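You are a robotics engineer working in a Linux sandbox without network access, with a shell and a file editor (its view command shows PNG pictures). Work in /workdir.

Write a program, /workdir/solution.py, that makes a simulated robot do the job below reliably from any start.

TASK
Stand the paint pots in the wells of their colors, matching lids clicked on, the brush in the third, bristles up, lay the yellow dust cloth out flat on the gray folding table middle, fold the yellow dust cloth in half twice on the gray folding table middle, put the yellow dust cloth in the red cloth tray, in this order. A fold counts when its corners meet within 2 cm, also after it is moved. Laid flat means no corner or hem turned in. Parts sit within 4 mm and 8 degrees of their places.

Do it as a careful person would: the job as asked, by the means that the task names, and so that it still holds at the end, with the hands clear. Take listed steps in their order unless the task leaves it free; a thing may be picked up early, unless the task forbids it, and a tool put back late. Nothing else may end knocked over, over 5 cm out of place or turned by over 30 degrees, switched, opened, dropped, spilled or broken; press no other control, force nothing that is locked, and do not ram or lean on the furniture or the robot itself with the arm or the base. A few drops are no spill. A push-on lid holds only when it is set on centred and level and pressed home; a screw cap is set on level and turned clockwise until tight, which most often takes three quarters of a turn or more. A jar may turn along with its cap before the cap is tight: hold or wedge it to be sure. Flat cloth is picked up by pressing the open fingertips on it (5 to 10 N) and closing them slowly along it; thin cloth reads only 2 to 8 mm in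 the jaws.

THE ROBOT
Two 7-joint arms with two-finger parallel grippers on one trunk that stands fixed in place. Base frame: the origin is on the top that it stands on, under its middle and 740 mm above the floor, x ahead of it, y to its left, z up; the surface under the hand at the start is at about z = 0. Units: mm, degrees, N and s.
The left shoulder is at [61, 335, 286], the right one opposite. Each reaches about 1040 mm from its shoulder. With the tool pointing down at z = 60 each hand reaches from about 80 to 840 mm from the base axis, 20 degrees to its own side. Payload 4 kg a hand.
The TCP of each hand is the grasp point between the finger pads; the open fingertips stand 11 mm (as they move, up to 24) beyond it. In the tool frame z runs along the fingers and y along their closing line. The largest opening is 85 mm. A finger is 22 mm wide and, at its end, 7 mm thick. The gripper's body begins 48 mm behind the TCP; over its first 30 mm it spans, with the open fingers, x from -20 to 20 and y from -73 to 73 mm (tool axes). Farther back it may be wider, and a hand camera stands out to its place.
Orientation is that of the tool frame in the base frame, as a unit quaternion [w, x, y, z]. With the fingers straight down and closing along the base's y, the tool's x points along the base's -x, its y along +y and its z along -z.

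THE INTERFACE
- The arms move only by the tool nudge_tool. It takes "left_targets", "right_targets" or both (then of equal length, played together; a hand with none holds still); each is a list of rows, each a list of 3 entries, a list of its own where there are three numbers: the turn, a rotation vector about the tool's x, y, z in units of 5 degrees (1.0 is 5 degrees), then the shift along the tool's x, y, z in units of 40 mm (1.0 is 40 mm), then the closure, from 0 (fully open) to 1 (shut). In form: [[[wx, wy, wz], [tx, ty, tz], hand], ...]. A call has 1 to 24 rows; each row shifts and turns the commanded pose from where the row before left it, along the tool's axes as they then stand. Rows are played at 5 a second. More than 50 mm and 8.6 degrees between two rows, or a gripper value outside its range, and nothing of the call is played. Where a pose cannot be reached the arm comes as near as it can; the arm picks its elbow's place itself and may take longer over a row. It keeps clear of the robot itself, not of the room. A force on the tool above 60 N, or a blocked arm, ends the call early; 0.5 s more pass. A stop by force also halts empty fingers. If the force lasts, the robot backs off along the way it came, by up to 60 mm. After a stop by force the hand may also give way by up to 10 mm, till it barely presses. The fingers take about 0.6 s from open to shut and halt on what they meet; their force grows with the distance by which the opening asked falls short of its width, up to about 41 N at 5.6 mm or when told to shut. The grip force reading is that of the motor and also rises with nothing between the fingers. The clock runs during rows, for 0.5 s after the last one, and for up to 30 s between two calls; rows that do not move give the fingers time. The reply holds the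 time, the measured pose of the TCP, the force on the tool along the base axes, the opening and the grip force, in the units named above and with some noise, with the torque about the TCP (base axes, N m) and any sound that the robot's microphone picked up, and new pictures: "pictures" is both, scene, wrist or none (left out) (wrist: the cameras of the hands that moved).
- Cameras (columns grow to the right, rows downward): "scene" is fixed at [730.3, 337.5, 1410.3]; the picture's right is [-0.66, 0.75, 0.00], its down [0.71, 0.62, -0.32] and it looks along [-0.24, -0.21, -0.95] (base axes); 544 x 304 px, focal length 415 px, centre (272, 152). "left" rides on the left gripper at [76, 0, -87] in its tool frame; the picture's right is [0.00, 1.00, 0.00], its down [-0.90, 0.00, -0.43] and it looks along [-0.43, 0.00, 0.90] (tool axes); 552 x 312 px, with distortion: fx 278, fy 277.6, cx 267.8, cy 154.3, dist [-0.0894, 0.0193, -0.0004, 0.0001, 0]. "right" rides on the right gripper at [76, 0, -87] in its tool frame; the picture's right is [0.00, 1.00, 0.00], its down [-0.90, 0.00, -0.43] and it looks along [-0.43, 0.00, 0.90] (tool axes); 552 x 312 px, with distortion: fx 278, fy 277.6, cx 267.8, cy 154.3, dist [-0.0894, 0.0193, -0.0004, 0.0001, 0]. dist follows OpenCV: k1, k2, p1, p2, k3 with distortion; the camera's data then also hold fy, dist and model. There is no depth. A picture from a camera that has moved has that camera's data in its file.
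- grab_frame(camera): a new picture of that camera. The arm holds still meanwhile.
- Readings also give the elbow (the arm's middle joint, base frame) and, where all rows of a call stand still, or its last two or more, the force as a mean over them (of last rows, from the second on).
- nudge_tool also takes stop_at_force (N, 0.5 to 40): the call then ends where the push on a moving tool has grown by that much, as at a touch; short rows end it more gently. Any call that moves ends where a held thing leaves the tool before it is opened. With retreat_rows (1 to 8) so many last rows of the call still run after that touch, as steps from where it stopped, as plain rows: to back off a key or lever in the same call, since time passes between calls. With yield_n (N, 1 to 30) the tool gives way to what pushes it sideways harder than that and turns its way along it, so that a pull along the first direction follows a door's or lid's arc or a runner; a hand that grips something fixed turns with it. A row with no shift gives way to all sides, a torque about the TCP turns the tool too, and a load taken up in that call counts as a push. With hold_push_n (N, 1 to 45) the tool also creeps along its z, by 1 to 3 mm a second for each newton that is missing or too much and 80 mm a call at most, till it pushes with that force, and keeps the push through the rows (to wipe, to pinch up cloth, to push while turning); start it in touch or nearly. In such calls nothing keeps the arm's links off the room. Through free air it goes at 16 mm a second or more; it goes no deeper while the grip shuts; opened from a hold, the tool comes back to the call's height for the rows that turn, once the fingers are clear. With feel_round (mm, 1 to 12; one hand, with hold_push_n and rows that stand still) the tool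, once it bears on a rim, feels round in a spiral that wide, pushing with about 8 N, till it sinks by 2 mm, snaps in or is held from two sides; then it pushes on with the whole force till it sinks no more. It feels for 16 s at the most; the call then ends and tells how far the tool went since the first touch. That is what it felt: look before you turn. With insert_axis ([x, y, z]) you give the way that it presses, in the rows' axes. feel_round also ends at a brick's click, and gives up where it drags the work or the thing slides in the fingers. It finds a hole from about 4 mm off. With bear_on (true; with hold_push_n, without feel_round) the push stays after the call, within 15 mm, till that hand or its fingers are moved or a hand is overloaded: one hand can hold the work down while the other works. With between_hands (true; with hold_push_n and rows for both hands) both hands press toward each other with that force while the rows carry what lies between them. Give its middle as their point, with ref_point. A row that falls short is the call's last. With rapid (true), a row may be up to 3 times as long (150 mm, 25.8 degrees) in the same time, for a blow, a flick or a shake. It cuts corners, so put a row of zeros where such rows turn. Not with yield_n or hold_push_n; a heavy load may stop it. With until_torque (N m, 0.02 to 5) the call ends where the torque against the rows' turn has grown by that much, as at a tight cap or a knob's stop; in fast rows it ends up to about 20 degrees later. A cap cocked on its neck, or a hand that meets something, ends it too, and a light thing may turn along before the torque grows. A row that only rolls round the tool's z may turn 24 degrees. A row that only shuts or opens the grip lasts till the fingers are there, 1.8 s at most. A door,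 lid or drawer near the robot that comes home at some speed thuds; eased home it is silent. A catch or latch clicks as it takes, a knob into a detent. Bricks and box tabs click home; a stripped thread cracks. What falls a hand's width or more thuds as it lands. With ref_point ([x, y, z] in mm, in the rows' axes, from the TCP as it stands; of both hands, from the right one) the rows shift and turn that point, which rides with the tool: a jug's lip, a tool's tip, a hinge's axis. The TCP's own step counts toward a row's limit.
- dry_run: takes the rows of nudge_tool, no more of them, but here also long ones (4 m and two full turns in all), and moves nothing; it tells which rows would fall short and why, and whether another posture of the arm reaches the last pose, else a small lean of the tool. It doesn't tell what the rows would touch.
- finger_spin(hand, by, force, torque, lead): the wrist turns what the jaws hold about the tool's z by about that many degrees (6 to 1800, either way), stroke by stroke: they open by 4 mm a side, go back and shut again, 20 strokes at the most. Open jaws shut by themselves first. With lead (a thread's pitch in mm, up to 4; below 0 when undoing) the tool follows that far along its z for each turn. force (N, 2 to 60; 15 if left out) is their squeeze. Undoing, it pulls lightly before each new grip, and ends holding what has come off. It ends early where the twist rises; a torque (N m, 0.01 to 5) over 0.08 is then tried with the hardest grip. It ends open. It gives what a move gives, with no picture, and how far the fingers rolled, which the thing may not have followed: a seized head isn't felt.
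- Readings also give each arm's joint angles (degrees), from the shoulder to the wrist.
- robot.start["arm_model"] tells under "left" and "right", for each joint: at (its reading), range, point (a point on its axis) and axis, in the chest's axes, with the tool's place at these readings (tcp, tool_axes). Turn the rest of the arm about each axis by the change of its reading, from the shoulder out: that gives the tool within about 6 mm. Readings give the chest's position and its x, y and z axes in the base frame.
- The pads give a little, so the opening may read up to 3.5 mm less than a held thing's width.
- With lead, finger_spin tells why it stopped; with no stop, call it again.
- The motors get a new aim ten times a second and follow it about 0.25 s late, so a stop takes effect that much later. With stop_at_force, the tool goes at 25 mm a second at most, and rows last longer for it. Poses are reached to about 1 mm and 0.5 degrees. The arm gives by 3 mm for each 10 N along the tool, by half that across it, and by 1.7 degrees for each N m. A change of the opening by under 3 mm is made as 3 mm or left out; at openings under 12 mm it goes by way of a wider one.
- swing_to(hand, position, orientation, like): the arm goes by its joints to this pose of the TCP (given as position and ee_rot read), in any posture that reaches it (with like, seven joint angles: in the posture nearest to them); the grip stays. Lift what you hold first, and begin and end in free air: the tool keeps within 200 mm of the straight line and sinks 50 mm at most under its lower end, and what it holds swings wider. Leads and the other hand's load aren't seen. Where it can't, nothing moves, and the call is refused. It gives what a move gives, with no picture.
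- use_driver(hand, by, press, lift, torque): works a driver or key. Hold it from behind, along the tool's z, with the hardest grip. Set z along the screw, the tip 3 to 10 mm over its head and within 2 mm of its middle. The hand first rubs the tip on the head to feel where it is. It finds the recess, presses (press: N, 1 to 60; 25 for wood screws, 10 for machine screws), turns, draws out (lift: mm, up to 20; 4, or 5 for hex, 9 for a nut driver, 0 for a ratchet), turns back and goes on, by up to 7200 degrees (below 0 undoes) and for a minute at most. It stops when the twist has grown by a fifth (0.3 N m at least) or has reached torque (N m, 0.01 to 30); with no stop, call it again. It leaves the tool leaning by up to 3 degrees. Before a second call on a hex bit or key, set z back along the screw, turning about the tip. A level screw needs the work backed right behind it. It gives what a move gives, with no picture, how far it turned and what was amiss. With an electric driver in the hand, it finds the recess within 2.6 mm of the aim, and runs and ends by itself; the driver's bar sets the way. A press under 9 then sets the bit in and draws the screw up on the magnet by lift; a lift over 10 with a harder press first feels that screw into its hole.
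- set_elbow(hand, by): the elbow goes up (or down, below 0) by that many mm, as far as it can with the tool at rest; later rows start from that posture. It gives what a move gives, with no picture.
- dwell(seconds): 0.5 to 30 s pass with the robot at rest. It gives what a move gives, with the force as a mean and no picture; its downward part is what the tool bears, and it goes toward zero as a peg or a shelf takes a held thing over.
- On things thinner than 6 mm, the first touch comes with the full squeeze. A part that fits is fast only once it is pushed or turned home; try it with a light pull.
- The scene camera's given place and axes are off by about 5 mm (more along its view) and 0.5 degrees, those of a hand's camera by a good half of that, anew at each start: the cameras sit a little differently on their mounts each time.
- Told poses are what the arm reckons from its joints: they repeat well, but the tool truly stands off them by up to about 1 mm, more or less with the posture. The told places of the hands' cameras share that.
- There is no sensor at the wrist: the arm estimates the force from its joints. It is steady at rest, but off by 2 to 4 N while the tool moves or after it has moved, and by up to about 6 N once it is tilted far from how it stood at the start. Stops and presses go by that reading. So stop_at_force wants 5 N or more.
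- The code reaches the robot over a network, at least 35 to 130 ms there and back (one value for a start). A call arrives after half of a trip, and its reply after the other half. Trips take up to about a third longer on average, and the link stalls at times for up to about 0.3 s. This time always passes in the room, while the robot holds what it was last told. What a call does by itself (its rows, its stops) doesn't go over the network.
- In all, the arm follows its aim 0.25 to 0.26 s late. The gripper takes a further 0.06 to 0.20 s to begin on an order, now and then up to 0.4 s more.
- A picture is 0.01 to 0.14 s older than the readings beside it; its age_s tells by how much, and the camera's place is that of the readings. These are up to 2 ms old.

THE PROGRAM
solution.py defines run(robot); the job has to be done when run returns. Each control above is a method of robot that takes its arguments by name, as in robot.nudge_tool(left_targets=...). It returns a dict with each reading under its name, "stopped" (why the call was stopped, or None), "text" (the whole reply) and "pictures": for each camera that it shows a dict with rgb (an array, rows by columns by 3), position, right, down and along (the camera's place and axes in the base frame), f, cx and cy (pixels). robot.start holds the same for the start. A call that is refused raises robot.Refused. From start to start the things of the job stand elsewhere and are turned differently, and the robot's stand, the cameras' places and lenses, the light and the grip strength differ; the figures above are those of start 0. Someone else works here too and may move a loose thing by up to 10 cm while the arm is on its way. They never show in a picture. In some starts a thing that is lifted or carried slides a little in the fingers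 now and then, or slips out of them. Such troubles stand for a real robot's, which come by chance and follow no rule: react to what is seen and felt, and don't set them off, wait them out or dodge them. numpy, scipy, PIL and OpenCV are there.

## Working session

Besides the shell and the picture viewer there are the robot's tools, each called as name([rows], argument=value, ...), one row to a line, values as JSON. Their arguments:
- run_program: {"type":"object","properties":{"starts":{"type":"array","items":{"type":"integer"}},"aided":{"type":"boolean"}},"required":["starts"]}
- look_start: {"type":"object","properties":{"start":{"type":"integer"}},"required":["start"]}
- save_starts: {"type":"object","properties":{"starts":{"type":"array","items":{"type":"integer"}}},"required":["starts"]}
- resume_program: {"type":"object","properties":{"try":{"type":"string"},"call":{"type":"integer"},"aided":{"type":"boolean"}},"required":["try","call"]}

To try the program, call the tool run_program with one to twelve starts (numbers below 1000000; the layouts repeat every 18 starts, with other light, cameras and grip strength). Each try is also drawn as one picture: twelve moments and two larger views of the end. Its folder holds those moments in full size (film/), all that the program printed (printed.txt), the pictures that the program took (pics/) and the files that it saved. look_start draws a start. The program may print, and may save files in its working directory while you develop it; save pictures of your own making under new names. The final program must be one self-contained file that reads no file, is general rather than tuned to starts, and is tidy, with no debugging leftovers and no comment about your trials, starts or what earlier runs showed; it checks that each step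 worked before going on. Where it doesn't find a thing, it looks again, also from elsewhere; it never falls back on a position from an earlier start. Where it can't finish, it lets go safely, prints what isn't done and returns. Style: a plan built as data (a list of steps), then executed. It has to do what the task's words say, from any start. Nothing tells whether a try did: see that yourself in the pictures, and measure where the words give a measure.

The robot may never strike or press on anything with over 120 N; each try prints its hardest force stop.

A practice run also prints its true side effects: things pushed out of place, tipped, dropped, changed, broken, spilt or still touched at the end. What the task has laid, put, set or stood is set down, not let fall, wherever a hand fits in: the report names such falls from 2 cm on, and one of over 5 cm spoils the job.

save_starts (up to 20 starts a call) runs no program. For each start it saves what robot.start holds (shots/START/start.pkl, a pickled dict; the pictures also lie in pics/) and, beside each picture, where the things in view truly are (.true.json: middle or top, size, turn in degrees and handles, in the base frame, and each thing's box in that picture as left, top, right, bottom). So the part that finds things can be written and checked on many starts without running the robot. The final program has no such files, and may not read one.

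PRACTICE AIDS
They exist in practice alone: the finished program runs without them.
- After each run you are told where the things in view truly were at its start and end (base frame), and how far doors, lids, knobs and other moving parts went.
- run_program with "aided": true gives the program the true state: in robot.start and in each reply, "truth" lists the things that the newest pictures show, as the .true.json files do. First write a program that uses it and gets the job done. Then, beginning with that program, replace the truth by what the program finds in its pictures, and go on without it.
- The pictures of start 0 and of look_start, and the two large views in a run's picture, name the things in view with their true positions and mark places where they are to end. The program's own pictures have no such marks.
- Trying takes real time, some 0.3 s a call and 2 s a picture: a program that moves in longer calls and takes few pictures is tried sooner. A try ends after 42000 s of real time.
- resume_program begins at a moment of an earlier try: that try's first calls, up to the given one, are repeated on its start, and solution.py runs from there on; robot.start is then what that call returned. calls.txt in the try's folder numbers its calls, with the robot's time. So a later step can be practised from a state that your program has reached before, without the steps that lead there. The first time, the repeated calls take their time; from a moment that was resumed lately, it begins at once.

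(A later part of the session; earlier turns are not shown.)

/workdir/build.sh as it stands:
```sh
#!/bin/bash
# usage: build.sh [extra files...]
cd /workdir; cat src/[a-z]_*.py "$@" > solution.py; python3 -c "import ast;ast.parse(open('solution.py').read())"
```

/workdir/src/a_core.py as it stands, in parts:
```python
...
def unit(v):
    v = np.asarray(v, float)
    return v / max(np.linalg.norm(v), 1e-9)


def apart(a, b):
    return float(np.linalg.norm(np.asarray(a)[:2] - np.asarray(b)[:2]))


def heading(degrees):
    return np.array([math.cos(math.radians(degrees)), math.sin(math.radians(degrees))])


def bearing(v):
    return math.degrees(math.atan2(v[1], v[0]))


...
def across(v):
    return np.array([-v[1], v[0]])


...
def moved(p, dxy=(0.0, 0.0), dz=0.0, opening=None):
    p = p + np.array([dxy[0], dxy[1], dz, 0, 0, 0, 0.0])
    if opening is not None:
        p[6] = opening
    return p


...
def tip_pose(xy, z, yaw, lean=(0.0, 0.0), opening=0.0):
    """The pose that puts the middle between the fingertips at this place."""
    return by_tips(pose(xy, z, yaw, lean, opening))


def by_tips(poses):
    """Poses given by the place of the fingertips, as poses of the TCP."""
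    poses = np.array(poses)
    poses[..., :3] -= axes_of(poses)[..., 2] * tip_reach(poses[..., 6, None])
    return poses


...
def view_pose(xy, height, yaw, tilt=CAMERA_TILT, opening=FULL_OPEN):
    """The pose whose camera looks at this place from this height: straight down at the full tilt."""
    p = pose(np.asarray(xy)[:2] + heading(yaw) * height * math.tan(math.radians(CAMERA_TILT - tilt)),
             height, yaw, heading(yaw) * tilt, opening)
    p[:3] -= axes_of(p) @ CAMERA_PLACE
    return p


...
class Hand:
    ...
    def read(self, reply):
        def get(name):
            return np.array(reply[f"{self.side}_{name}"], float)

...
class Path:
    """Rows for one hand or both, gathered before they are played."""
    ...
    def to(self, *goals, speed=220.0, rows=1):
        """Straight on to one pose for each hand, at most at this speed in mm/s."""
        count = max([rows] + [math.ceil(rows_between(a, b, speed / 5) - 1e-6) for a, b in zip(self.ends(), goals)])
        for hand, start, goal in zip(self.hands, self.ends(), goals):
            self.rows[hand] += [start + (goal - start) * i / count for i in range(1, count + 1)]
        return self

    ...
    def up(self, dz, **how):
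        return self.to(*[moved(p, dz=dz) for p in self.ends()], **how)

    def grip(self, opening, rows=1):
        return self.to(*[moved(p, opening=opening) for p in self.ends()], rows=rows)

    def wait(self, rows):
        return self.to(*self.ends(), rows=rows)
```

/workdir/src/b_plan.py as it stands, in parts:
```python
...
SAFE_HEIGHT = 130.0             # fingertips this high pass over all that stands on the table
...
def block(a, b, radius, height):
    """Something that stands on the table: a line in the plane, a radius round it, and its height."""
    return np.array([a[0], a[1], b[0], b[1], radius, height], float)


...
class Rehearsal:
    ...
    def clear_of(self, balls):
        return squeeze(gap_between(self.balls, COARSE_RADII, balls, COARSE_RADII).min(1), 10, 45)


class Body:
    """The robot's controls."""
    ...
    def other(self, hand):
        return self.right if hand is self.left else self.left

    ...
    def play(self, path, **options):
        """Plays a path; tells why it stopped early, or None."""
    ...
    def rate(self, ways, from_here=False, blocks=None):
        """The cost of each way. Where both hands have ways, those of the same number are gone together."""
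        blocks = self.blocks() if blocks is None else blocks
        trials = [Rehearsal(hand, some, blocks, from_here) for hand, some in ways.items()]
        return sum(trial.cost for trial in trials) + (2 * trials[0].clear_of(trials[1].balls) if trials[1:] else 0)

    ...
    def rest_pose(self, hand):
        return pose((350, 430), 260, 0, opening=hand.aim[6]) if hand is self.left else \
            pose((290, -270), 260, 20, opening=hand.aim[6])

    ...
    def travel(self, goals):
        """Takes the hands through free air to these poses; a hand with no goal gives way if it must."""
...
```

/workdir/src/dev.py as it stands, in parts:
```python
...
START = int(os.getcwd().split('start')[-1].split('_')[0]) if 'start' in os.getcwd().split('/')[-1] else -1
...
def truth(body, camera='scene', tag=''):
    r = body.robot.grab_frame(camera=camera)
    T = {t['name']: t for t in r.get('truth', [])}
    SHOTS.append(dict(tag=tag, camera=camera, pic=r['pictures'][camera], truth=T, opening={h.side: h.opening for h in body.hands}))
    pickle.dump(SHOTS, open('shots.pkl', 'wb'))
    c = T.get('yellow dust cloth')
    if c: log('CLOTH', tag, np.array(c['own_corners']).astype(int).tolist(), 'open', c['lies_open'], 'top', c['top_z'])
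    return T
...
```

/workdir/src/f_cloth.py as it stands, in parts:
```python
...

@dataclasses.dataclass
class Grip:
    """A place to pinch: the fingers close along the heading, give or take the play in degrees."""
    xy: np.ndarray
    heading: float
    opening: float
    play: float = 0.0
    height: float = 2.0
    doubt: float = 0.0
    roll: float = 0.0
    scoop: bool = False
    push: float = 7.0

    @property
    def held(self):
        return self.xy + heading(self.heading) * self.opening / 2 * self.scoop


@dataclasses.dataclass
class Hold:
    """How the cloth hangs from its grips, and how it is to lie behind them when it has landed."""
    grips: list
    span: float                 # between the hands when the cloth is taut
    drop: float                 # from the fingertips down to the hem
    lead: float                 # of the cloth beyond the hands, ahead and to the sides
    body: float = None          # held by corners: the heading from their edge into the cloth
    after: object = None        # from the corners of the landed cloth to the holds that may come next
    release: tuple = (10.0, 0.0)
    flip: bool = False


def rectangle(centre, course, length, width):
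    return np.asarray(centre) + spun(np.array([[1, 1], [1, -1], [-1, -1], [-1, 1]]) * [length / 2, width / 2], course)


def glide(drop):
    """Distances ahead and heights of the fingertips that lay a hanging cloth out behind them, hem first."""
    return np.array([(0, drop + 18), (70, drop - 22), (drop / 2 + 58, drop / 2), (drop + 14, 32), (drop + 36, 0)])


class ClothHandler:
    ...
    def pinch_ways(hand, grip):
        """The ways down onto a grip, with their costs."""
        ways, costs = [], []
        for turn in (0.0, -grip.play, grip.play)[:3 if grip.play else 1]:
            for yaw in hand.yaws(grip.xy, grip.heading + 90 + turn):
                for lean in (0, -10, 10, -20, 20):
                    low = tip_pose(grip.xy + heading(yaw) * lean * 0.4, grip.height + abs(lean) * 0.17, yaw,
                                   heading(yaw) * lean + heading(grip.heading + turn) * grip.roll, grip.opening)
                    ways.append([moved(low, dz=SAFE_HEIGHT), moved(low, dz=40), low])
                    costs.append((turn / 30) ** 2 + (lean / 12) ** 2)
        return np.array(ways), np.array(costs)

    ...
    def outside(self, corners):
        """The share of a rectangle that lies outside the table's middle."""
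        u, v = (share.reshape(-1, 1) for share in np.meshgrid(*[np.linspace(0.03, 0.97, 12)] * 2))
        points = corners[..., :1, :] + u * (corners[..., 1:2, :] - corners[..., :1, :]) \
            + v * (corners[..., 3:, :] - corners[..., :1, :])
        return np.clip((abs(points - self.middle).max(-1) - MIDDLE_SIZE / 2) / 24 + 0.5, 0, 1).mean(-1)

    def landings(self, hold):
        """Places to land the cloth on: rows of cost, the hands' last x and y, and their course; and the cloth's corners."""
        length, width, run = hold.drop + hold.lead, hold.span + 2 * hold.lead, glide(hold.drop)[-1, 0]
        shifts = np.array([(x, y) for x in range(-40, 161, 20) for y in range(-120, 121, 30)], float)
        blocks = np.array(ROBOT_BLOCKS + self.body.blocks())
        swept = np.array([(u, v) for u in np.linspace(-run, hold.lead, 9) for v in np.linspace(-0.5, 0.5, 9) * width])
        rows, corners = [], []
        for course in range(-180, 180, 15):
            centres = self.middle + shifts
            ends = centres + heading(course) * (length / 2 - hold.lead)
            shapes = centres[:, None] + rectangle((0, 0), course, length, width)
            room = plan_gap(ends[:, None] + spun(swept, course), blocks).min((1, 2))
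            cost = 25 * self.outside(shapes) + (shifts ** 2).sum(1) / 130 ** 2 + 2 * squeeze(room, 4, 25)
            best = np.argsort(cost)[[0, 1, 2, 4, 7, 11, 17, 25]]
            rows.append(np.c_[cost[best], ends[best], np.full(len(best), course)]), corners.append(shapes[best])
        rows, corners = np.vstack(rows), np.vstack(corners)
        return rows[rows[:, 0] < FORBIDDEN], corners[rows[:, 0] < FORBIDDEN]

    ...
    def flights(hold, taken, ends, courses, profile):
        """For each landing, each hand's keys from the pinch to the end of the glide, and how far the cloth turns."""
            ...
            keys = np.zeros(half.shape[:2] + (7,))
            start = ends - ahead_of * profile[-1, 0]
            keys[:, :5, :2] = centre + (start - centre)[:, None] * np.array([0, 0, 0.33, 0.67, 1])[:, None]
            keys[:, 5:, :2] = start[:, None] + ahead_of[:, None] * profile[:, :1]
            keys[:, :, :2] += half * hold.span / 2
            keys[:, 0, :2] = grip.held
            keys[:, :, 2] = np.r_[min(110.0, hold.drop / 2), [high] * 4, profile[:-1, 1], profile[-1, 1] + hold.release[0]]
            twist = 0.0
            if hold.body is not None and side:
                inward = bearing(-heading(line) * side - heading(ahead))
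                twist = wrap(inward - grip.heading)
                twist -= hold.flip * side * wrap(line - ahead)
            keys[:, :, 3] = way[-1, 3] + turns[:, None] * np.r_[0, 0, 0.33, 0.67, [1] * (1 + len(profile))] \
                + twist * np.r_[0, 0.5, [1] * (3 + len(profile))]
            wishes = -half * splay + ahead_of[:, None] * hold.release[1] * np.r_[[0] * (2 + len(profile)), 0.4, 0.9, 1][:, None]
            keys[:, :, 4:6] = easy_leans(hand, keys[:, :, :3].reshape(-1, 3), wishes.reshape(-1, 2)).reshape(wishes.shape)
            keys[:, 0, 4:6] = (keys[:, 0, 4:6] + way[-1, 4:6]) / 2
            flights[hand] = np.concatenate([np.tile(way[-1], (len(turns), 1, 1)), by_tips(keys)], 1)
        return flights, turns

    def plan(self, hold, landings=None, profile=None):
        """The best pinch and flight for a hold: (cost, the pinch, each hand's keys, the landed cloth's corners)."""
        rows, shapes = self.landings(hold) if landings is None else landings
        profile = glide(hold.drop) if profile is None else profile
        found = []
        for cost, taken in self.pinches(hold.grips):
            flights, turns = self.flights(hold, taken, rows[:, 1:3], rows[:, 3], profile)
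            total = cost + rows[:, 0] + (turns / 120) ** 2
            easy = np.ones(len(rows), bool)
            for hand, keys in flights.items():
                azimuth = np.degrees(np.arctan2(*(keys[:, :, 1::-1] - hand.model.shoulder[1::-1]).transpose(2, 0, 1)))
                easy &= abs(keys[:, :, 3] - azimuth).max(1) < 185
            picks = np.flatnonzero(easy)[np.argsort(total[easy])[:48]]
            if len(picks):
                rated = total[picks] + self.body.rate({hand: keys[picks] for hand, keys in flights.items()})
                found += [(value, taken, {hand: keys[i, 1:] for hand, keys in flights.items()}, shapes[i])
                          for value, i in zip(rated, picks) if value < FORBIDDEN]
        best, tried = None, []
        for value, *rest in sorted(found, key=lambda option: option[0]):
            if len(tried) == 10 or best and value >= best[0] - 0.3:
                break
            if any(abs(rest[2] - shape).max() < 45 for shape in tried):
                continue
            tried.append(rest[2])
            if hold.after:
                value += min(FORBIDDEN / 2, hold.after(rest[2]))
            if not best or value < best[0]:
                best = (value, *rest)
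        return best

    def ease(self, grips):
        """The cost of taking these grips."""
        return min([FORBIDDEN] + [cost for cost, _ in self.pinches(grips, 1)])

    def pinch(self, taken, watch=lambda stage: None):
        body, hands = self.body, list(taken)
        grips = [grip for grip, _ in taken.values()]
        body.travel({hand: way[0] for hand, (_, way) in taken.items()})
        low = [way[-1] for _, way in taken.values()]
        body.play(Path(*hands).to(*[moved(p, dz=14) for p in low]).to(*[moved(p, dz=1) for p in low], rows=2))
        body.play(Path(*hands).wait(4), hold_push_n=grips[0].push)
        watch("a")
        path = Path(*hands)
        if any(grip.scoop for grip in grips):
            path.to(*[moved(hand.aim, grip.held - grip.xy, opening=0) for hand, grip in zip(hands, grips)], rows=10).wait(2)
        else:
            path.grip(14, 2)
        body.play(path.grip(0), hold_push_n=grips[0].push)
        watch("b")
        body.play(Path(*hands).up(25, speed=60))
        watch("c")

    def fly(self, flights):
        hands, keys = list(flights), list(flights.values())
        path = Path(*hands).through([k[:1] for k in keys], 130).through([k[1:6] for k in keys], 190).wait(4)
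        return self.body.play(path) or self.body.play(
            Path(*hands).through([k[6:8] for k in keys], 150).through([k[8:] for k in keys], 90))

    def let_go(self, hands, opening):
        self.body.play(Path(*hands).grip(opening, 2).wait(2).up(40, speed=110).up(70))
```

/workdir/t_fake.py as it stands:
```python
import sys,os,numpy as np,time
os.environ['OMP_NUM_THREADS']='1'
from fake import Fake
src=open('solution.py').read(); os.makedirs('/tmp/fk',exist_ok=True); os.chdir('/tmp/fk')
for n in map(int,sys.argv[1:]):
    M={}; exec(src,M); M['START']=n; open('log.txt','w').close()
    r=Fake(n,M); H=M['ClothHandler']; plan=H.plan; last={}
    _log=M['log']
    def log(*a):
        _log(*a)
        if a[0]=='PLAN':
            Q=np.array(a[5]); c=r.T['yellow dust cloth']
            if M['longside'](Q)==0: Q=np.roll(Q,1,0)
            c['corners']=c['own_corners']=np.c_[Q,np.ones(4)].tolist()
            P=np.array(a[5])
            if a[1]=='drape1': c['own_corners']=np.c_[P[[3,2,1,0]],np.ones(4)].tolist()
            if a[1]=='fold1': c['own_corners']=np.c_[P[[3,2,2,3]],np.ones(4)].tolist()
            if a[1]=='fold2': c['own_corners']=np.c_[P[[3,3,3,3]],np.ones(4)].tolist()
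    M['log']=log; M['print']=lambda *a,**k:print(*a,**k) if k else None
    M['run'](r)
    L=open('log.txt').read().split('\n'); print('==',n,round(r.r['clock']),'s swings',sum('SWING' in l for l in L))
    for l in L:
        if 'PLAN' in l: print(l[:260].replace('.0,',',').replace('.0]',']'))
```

```bash
cd /workdir && python3 - <<'E'
p='src/f_cloth.py'; s=open(p).read()
old=s[s.index('@dataclasses.dataclass\nclass Grip'):s.index('def rectangle')]
new='''@dataclasses.dataclass
class Grip:
    """A place to pinch: the fingers close along the heading, give or take the play in degrees."""
    xy: np.ndarray
    heading: float
    opening: float
    play: float = 0.0
    height: float = 2.0
    doubt: float = 0.0
    roll: float = None          # a scoop: the finger ahead stands still, the other comes to it and ends so far rolled
    upright: float = 12.0       # the lean that costs one

    @property
    def held(self):
        return self.xy + heading(self.heading) * self.opening / 2 * (self.roll is not None)

    def stroke(self, low, opening):
        """The pose at this opening of a scoop that began in the pose low."""
        ahead = heading(self.heading)
        level = math.degrees(math.asin(min(0.45, self.height / (opening + 7))))
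        roll = level + max(0.0, self.roll - 25) * (1 - opening / self.opening) ** 2
        c, s = heading(roll)
        z = max(self.height, (opening + 7) * s) - s * opening / 2
        side = across(ahead)
        return tip_pose(self.held - ahead * c * opening / 2, z, low[3], side * (low[4:6] @ side) + ahead * roll, opening)


@dataclasses.dataclass
class Hold:
    """How the cloth hangs from its grips, and how it is to lie behind them when it has landed."""
    grips: list
    span: float                 # between the hands when the cloth is taut
    drop: float                 # from the fingertips down to the hem
    lead: float                 # of the cloth beyond the hands, ahead and to the sides
    body: float = None          # held by an edge: the heading from it into the cloth
    after: object = None        # from the corners of the landed cloth to the holds that may come next
    release: tuple = (10.0, 0.0)
    flip: bool = False
    width: float = None
    bias: float = 0.0           # so much more cloth goes to the half that lands below


'''
s=s.replace(old,new)
s=s.replace('''                                   heading(yaw) * lean + heading(grip.heading + turn) * grip.roll, grip.opening)
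''','''                                   heading(yaw) * lean, grip.opening)
                    if grip.roll is not None:
                        low = moved(grip.stroke(low, grip.opening), dz=abs(lean) * 0.17)
''')
s=s.replace("(lean / 12) ** 2)","(lean / grip.upright) ** 2)")
s=s.replace("hold.span + 2 * hold.lead, glide","hold.width or hold.span + 2 * hold.lead, glide")
s=s.replace("if hold.body is not None and side:","if hold.body is not None and side and grip.roll is None:")
s=s.replace('''            flights[hand] = np.concatenate([np.tile(way[-1], (len(turns), 1, 1)), by_tips(keys)], 1)
''','''            flights[hand] = np.concatenate([np.tile(way[-1], (len(turns), 1, 1)), by_tips(keys)], 1)
            flights[hand][:, :2, :2] -= np.array([heading(angle) for angle in courses - turns])[:, None] * hold.bias
''')
s=s.replace("{hand: keys[i, 1:] for hand, keys in flights.items()}","{hand: keys[i] for hand, keys in flights.items()}")
old=s[s.index('    def pinch(self'):s.index('    def fly')]
new='''    def pinch(self, taken, flights, watch=lambda stage: None):
        body, hands = self.body, list(taken)
        grips = [grip for grip, _ in taken.values()]
        low = [flights[hand][0] for hand in hands]
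        body.travel({hand: moved(p, dz=SAFE_HEIGHT) for hand, p in zip(hands, low)})
        body.play(Path(*hands).to(*[moved(p, dz=14) for p in low]).to(*[moved(p, dz=1) for p in low], rows=2))
        body.play(Path(*hands).wait(4), hold_push_n=7)
        watch("a")
        path = Path(*hands)
        if grips[0].roll is None:
            path.grip(14, 2)
        else:
            for opening in np.arange(grips[0].opening - 3.5, 6, -3.5):
                path.to(*[grip.stroke(p, opening) + moved(hand.aim - p, opening=0) for hand, grip, p in zip(hands, grips, low)])
        body.play(path.grip(0), hold_push_n=7)
        watch("b")
        body.play(Path(*hands).up(25, speed=60))
        watch("c")

'''
s=s.replace(old,new)
s=s.replace("hands, keys = list(flights), list(flights.values())","hands, keys = list(flights), [k[1:] for k in flights.values()]")
open(p,'w').write(s)
E
cat > src/x4.py <<'E'
def tray_blocks(t):
    P = rectangle(t['centre'][:2], t['yaw'], 220, 190)
    return [block(P[i], P[i - 1], 3, 30) for i in range(4)]

def fold_hold(Q, i, opening, inset, height=2, upright=12, **kw):
    """crease through the middles of sides i and i+2 of the quad"""
    Q = np.roll(Q, -i, 0); a, b = (Q[0] + Q[1]) / 2, (Q[2] + Q[3]) / 2; u = unit(b - a)
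    length = (apart(Q[0], Q[1]) + apart(Q[2], Q[3])) / 2
    return Hold([Grip(a + u * inset, bearing(u) + 90, opening, height=height, upright=upright), Grip(b - u * inset, bearing(u) + 90, opening, height=height, upright=upright)],
                apart(a, b) - 2 * inset - 2, length / 2 - opening / 2, inset, **kw)
def longside(Q): return int(apart(Q[1], Q[2]) > apart(Q[0], Q[1]))
def corner_hold(C, i, j, side, other, opening, **kw):
    c = C.mean(0); grips = [Grip(C[k] + unit(unit(C[k-1] - C[k]) + unit(C[(k+1) % 4] - C[k])) * opening / 2, bearing(unit(C[k-1] - C[k]) + unit(C[(k+1) % 4] - C[k])), opening, 20) for k in (i, j)]
    lead = opening / 2 * 0.707
    return Hold(grips, side - 2 * lead - 2, other - lead - opening / 4, lead, bearing(c - (C[i] + C[j]) / 2), **kw)
def crease_hold(Q, n, d, roll, **kw):
    """Q[0], Q[1]: the ends of the crease"""
    u = unit(Q[1] - Q[0]); e = across(u); m = (Q[0] + Q[1]) / 2; e *= np.sign((Q.mean(0) - m) @ e); op = d + 10
    grips = [Grip(m + u * s + e * (d - op / 2), bearing(e), op, 0, 5, roll=roll, upright=6) for s in ((0,) if n == 1 else (-60, 60))]
    return Hold(grips, 0 if n == 1 else 119, 135 - d, d, bearing(e), width=165, **kw)

def run(robot):
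    b = Body(robot); L, R = b.hands
    T = {t['name']: t for t in robot.start['truth']}
    C = np.array(T['yellow dust cloth']['own_corners'])[:, :2]
    mid = np.array(T['pot holder']['centre'][:2]) - (400, 34); tray = T['red cloth tray']
    b.blocks = lambda: tray_blocks(tray) + [block(mid + (350, 34), mid + (450, 34), 50, 100)]
    H = ClothHandler(b, mid)
    V = [12, 28, 48, 46, 84, 64, 120, 138, 156, 174, 192, 210].index(START)
    n, d, roll = (1, 1, 2)[V // 4], (22, 32)[V % 2], (25, 40)[V // 2 % 2]
    op2 = (56, 50, 62)[V % 3]
    log('VARIANT', n, d, roll, op2)
    def see(hand, tag):
        for cam in (hand.side, 'scene', b.other(hand).side):
            c = truth(b, cam, tag).get('yellow dust cloth')
            if c: return np.array(c['own_corners'])[:, :2], np.array(c['corners'])[:, :2]
    def look(tag, at, hand=L):
        yaw = 15 if hand is L else 30
        b.travel({hand: view_pose(at + heading(yaw) * -50, 380, yaw), b.other(hand): b.rest_pose(b.other(hand))})
        return see(hand, tag)
    def do(holds, tag, watch=False, opening=44, **kw):
        plans = [(p, h) for h in holds for p in [H.plan(h, **kw)] if p]
        if not plans: log('NO PLAN', tag); return None
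        (cost, taken, flights, shape), hold = min(plans, key=lambda p: p[0][0])
        log('PLAN', tag, round(cost, 1), 'cpu', 0, shape.round().tolist(), 'out', H.outside(shape).round(2), {h.side: w[-1].round().tolist() for h, (g, w) in taken.items()})
        H.pinch(taken, flights, lambda s: [truth(b, h.side, tag + s) for h in taken if watch]); log('GRIP', tag, [h.opening for h in taken])
        H.fly(flights)
        if watch: truth(b, list(taken)[0].side, tag + 'h')
        H.let_go(list(taken), opening)
        return shape
    def result(tag, C, shape):
        f = unit(shape[0] - shape[3]); D = C - C.mean(0)
        log('RES', tag, 'spread', round(max(apart(p, q) for p in C for q in C)), 'along', (D @ f).round(), 'side', (D @ across(f)).round())
    def crease_first(Q, shape):
        m = (shape[0] + shape[1]) / 2
        return np.roll(Q, -int(np.argmin([apart((Q[i] + Q[(i + 1) % 4]) / 2, m) for i in range(4)])), 0)
    f3 = lambda Q, **kw: crease_hold(Q, n, d, roll, **kw)
    f2 = lambda Q: fold_hold(Q, longside(Q), op2, 14, 4, 5, release=(18, -35), bias=3.5, after=lambda Q: H.ease(f3(Q).grips))
    f1 = lambda Q: fold_hold(Q, longside(Q), 40, 12, release=(18, -35), bias=1.5, after=lambda Q: H.ease(f2(Q).grips))
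    b.travel({L: b.rest_pose(L), R: b.rest_pose(R)})
    shape = do([corner_hold(C, 3, 2, 270, 330, 40, release=(18, 0), after=lambda Q: H.ease(f1(Q).grips))], 'drape1')
    C, Q = look('flat1', shape.mean(0))
    u = unit(C[3] + C[2] - C[0] - C[1]); F = np.array([C[0], C[1], C[1] + u * 329, C[0] + u * 329])
    if min(apart(C[0], C[3]), apart(C[1], C[2])) < 300: F = np.array([C[3] - u * 325, C[2] - u * 325, C[2] + u * 4, C[3] + u * 4])
    shape = do([f1(F)], 'fold1')
    if shape is None: return
    C, Q = look('fold1', shape.mean(0)); log('RES fold1', (C[3] - C[0]).round(), (C[2] - C[1]).round())
    K = [(C[0] + C[3]) / 2, (C[1] + C[2]) / 2]; w = unit(across(K[1] - K[0])); w *= np.sign((Q.mean(0) - K[0]) @ w)
    depth = min(166, ((Q - K[0]) @ w).max())
    S = np.array([K[0], K[0] + w * depth, K[1] + w * depth, K[1]])
    shape = do([f2(S)], 'fold2', True)
    if shape is None: return
    C, Q = look('fold2', shape.mean(0)); result('fold2', C, shape)
    shape = do([f3(crease_first(Q, shape), release=(18, -35), after=lambda Q: H.ease(f3(Q).grips))], 'carry', True, 34)
    if shape is None: return
    C, Q = look('carry', shape.mean(0)); result('carry', C, shape)
    hold = f3(crease_first(Q, shape), release=(20, -30)); tc = np.array(tray['centre'][:2]); rows, shapes = [], []
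    for k in range(4):
        course = tray['yaw'] + 90 * k; centre = tc + heading(course) * (8, -2)[k % 2]
        rows.append((k % 2 * 0.5, *(centre + heading(course) * (67.5 - d)), course)); shapes.append(rectangle(centre, course, 135, 165))
    D = hold.drop
    profile = np.array([(0, D + 50), (16, D + 2), (D / 2 + 30, D / 2 + 4), (D - 4, 34), (D + 18, 4)])
    shape = do([hold], 'tray', True, 30, landings=(np.array(rows), np.array(shapes)), profile=profile)
    if shape is None: return
    C, Q = look('tray', tc, R); result('tray', C, shape)
E
./build.sh src/dev.py src/x4.py && python3 t_fake.py 12 28 156 46 210
```

```text
== 12 128 s swings 0
PLAN drape1 0.3 cpu 0 [[404, -90], [136, -90], [136, 230], [404, 230]] out 0.0 {'right': [384, 2, 24, 69, 0, 0, 40], 'left': [194, -30, 24, -43, 0, -0, 40]}
PLAN fold1 2.2 cpu 0 [[419, 59], [162, -10], [121, 141], [378, 210]] out 0.0 {'right': [148, 66, 24, -0, 0, -0, 40], 'left': [392, 66, 24, -0, 0, -0, 40]}
PLAN fold2 4.3 cpu 0 [[348, 190], [387, 41], [272, 10], [233, 159]] out 0.0 {'right': [286, 38, 24, -75, 0, -0, 56], 'left': [253, 162, 24, 105, -0, 0, 56]}
PLAN carry 0.0 cpu 0 [[294, 197], [337, 38], [206, 3], [163, 162]] out 0.0 {'left': [364, 115, 26, -75, -7, -2, 32]}
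PLAN tray 0.0 cpu 0 [[633, 51], [684, -106], [556, -148], [505, 9]] out 1.0 {'left': [312, 117, 26, -75, -7, -2, 32]}
== 28 137 s swings 0
PLAN drape1 0.3 cpu 0 [[458, 82], [268, -108], [42, 118], [232, 308]] out 0.01 {'left': [390, 26, 24, 79, 0, 0, 40], 'right': [208, -15, 24, -26, 0, -0, 40]}
PLAN fold1 1.9 cpu 0 [[404, 146], [271, -85], [136, -6], [269, 225]] out 0.0 {'right': [167, 10, 24, 45, 0, 0, 40], 'left': [340, 183, 24, 45, 0, 0, 40]}
PLAN fold2 3.6 cpu 0 [[360, 61], [211, 21], [180, 139], [329, 179]] out 0.0 {'right': [326, 38, 25, -30, 0, -0, 50], 'left': [215, 103, 25, -210, -0, 0, 50]}
PLAN carry 0.0 cpu 0 [[347, 56], [188, 13], [153, 144], [312, 187]] out 0.0 {'right': [283, 50, 25, 15, -2, 6, 42]}
PLAN tray 0.4 cpu 0 [[650, -46], [661, -211], [526, -220], [515, -56]] out 1.0 {'left': [265, 43, 25, -165, -2, 6, 42]}
== 156 112 s swings 0
PLAN drape1 0.3 cpu 0 [[404, -90], [136, -90], [136, 230], [404, 230]] out 0.0 {'right': [384, 2, 24, 69, 0, 0, 40], 'left': [194, -30, 24, -43, 0, -0, 40]}
PLAN fold1 2.2 cpu 0 [[419, 59], [162, -10], [121, 141], [378, 210]] out 0.0 {'right': [148, 66, 24, -0, 0, -0, 40], 'left': [392, 66, 24, -0, 0, -0, 40]}
PLAN fold2 6.1 cpu 0 [[346, 190], [386, 40], [274, 10], [234, 160]] out 0.0 {'right': [286, 38, 22, -75, 0, -0, 62], 'left': [253, 162, 22, 105, -0, 0, 62]}
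PLAN carry 6.0 cpu 0 [[378, 182], [378, 18], [242, 18], [242, 182]] out 0.0 {'left': [347, 172, 26, 105, -7, -2, 32], 'right': [378, 56, 26, -75, -7, -2, 32]}
NO PLAN tray
== 46 138 s swings 0
PLAN drape1 0.3 cpu 0 [[458, 82], [268, -108], [42, 118], [232, 308]] out 0.01 {'left': [390, 26, 24, 79, 0, 0, 40], 'right': [208, -15, 24, -26, 0, -0, 40]}
PLAN fold1 1.9 cpu 0 [[404, 146], [271, -85], [136, -6], [269, 225]] out 0.0 {'right': [167, 10, 24, 45, 0, 0, 40], 'left': [340, 183, 24, 45, 0, 0, 40]}
PLAN fold2 3.6 cpu 0 [[360, 62], [211, 22], [180, 138], [329, 178]] out 0.0 {'right': [326, 38, 24, -30, 0, -0, 56], 'left': [215, 103, 24, -210, -0, 0, 56]}
PLAN carry 0.0 cpu 0 [[347, 56], [188, 13], [153, 144], [312, 187]] out 0.0 {'right': [283, 51, 25, 15, -2, 6, 42]}
PLAN tray 0.4 cpu 0 [[650, -46], [661, -211], [526, -220], [515, -56]] out 1.0 {'left': [265, 43, 25, -165, -2, 6, 42]}
== 210 111 s swings 0
PLAN drape1 0.3 cpu 0 [[404, -90], [136, -90], [136, 230], [404, 230]] out 0.0 {'right': [384, 2, 24, 69, 0, 0, 40], 'left': [194, -30, 24, -43, 0, -0, 40]}
PLAN fold1 2.2 cpu 0 [[419, 59], [162, -10], [121, 141], [378, 210]] out 0.0 {'right': [148, 66, 24, -0, 0, -0, 40], 'left': [392, 66, 24, -0, 0, -0, 40]}
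PLAN fold2 6.1 cpu 0 [[346, 190], [386, 40], [274, 10], [234, 160]] out 0.0 {'right': [286, 38, 22, -75, 0, -0, 62], 'left': [253, 162, 22, 105, -0, 0, 62]}
PLAN carry 6.0 cpu 0 [[354, 197], [397, 38], [266, 3], [223, 162]] out 0.0 {'left': [342, 171, 25, 105, -6, -2, 42], 'right': [373, 55, 25, -75, -6, -2, 42]}
NO PLAN tray
```

```bash
cd /workdir && cat > /tmp/dbg.py <<'E'
import sys,os,numpy as np
sys.path.insert(0,'/workdir'); os.chdir('/workdir')
src=open('t_fake.py').read().replace("M['run'](r)","""R0=M['Rehearsal']; rate=M['Body'].rate
    def rr(self,ways,*a,**k):
        t=[R0(h,w,self.blocks()) for h,w in ways.items()]; c=rate(self,ways,*a,**k)
        if len(c)<=4:
            for x in t: print({k:v.round(1) for k,v in x.parts.items()})
            if t[1:]: print('clear',t[0].clear_of(t[1].balls))
        return c
    M['Body'].rate=rr
    M['run'](r)""")
exec(src)
E
python3 /tmp/dbg.py 156 2>&1 | head -30
```

```text
{'reach': array([0.]), 'joints': array([0.]), 'trunk': array([0.]), 'column': array([0.]), 'things': array([740.6]), 'table': array([0.])}
{'reach': array([0.]), 'joints': array([0.]), 'trunk': array([0.]), 'column': array([0.]), 'things': array([0.]), 'table': array([0.])}
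clear [0.9]
{'reach': array([0., 0.]), 'joints': array([0., 0.]), 'trunk': array([0., 0.]), 'column': array([0., 0.]), 'things': array([340.1,   0. ]), 'table': array([0., 0.])}
{'reach': array([0., 0.]), 'joints': array([0., 0.]), 'trunk': array([0., 0.]), 'column': array([0., 0.]), 'things': array([  0. , 677.7]), 'table': array([0., 0.])}
clear [110.2 254.7]
{'reach': array([0., 0., 0.]), 'joints': array([0., 0., 0.]), 'trunk': array([0., 0., 0.]), 'column': array([0., 0., 0.]), 'things': array([740.6,   0. ,   0. ]), 'table': array([0., 0., 0.])}
{'reach': array([0., 0., 0.]), 'joints': array([0., 0., 0.]), 'trunk': array([0., 0., 0.]), 'column': array([0., 0., 0.]), 'things': array([0., 0., 0.]), 'table': array([0., 0., 0.])}
clear [110.  174.6 371.2]
== 156 112 s swings 0
PLAN drape1 0.3 cpu 0 [[404, -90], [136, -90], [136, 230], [404, 230]] out 0.0 {'right': [384, 2, 24, 69, 0, 0, 40], 'left': [194, -30, 24, -43, 0, -0, 40]}
PLAN fold1 2.2 cpu 0 [[419, 59], [162, -10], [121, 141], [378, 210]] out 0.0 {'right': [148, 66, 24, -0, 0, -0, 40], 'left': [392, 66, 24, -0, 0, -0, 40]}
PLAN fold2 6.1 cpu 0 [[346, 190], [386, 40], [274, 10], [234, 160]] out 0.0 {'right': [286, 38, 22, -75, 0, -0, 62], 'left': [253, 162, 22, 105, -0, 0, 62]}
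PLAN carry 6.0 cpu 0 [[378, 182], [378, 18], [242, 18], [242, 182]] out 0.0 {'left': [347, 172, 26, 105, -7, -2, 32], 'right': [378, 56, 26, -75, -7, -2, 32]}
NO PLAN tray
```

```bash
cd /workdir && python3 - <<'E'
p='src/x4.py'; s=open(p).read()
s=s.replace("def crease_hold(Q, n, d, roll, **kw):","def crease_hold(Q, n, d, roll, off=0, **kw):")
s=s.replace("((0,) if n == 1","((off,) if n == 1")
s=s.replace("n, d, roll = (1, 1, 2)[V // 4], (22, 32)[V % 2], (25, 40)[V // 2 % 2]","n, d, roll, off = [(1, 22, 25, 0), (1, 32, 25, 0), (1, 22, 40, 0), (1, 32, 40, 0), (1, 27, 25, 0), (1, 42, 25, 0), (1, 27, 40, 0), (1, 42, 40, 0), (1, 27, 32, 22), (1, 36, 32, 22), (1, 17, 32, 0), (2, 27, 32, 0)][V]")
s=s.replace("log('VARIANT', n, d, roll, op2)","log('VARIANT', n, d, roll, off, op2)")
s=s.replace("shape = do([f3(crease_first(Q, shape), release=(18, -35), after","Q = crease_first(Q, shape); shape = do([f3(Q, off=off * np.sign((C.mean(0) - Q.mean(0)) @ (Q[1] - Q[0])), release=(18, -35), after")
s=s.replace("hold = f3(crease_first(Q, shape), release=(20, -30));","n = 1; Q = crease_first(Q, shape); off *= np.sign((C.mean(0) - Q.mean(0)) @ (Q[1] - Q[0])); hold = f3(Q, off=off, release=(20, -30)); off *= np.sign(across(unit(Q[0] - Q[3])) @ (Q[1] - Q[0]));")
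s=s.replace("*(centre + heading(course) * (67.5 - d)), course)","*(centre + heading(course) * (67.5 - d) + heading(course + 90) * off), course)")
open(p,'w').write(s)
E
./build.sh src/dev.py src/x4.py && python3 t_fake.py 156 210 64 | grep -v -E "drape|fold"
```

```text
== 156 128 s swings 0
PLAN carry 0.0 cpu 0 [[294, 197], [337, 38], [206, 3], [163, 162]] out 0.0 {'left': [354, 135, 25, -75, -6, -2, 37]}
PLAN tray 0.0 cpu 0 [[633, 51], [684, -106], [556, -148], [505, 9]] out 1.0 {'left': [310, 116, 25, -75, -6, -2, 37]}
== 210 136 s swings 0
PLAN carry 6.0 cpu 0 [[354, 197], [397, 38], [266, 3], [223, 162]] out 0.0 {'left': [345, 171, 25, 105, -6, -2, 37], 'right': [376, 55, 25, -75, -6, -2, 37]}
PLAN tray 0.0 cpu 0 [[633, 51], [684, -106], [556, -148], [505, 9]] out 1.0 {'left': [370, 116, 25, -75, -6, -2, 37]}
== 64 140 s swings 0
PLAN carry 0.0 cpu 0 [[347, 56], [188, 13], [153, 144], [312, 187]] out 0.0 {'right': [281, 58, 23, 15, -1, 5, 52]}
PLAN tray 0.4 cpu 0 [[650, -46], [661, -211], [526, -220], [515, -56]] out 1.0 {'left': [264, 48, 23, -165, -1, 5, 52]}
```

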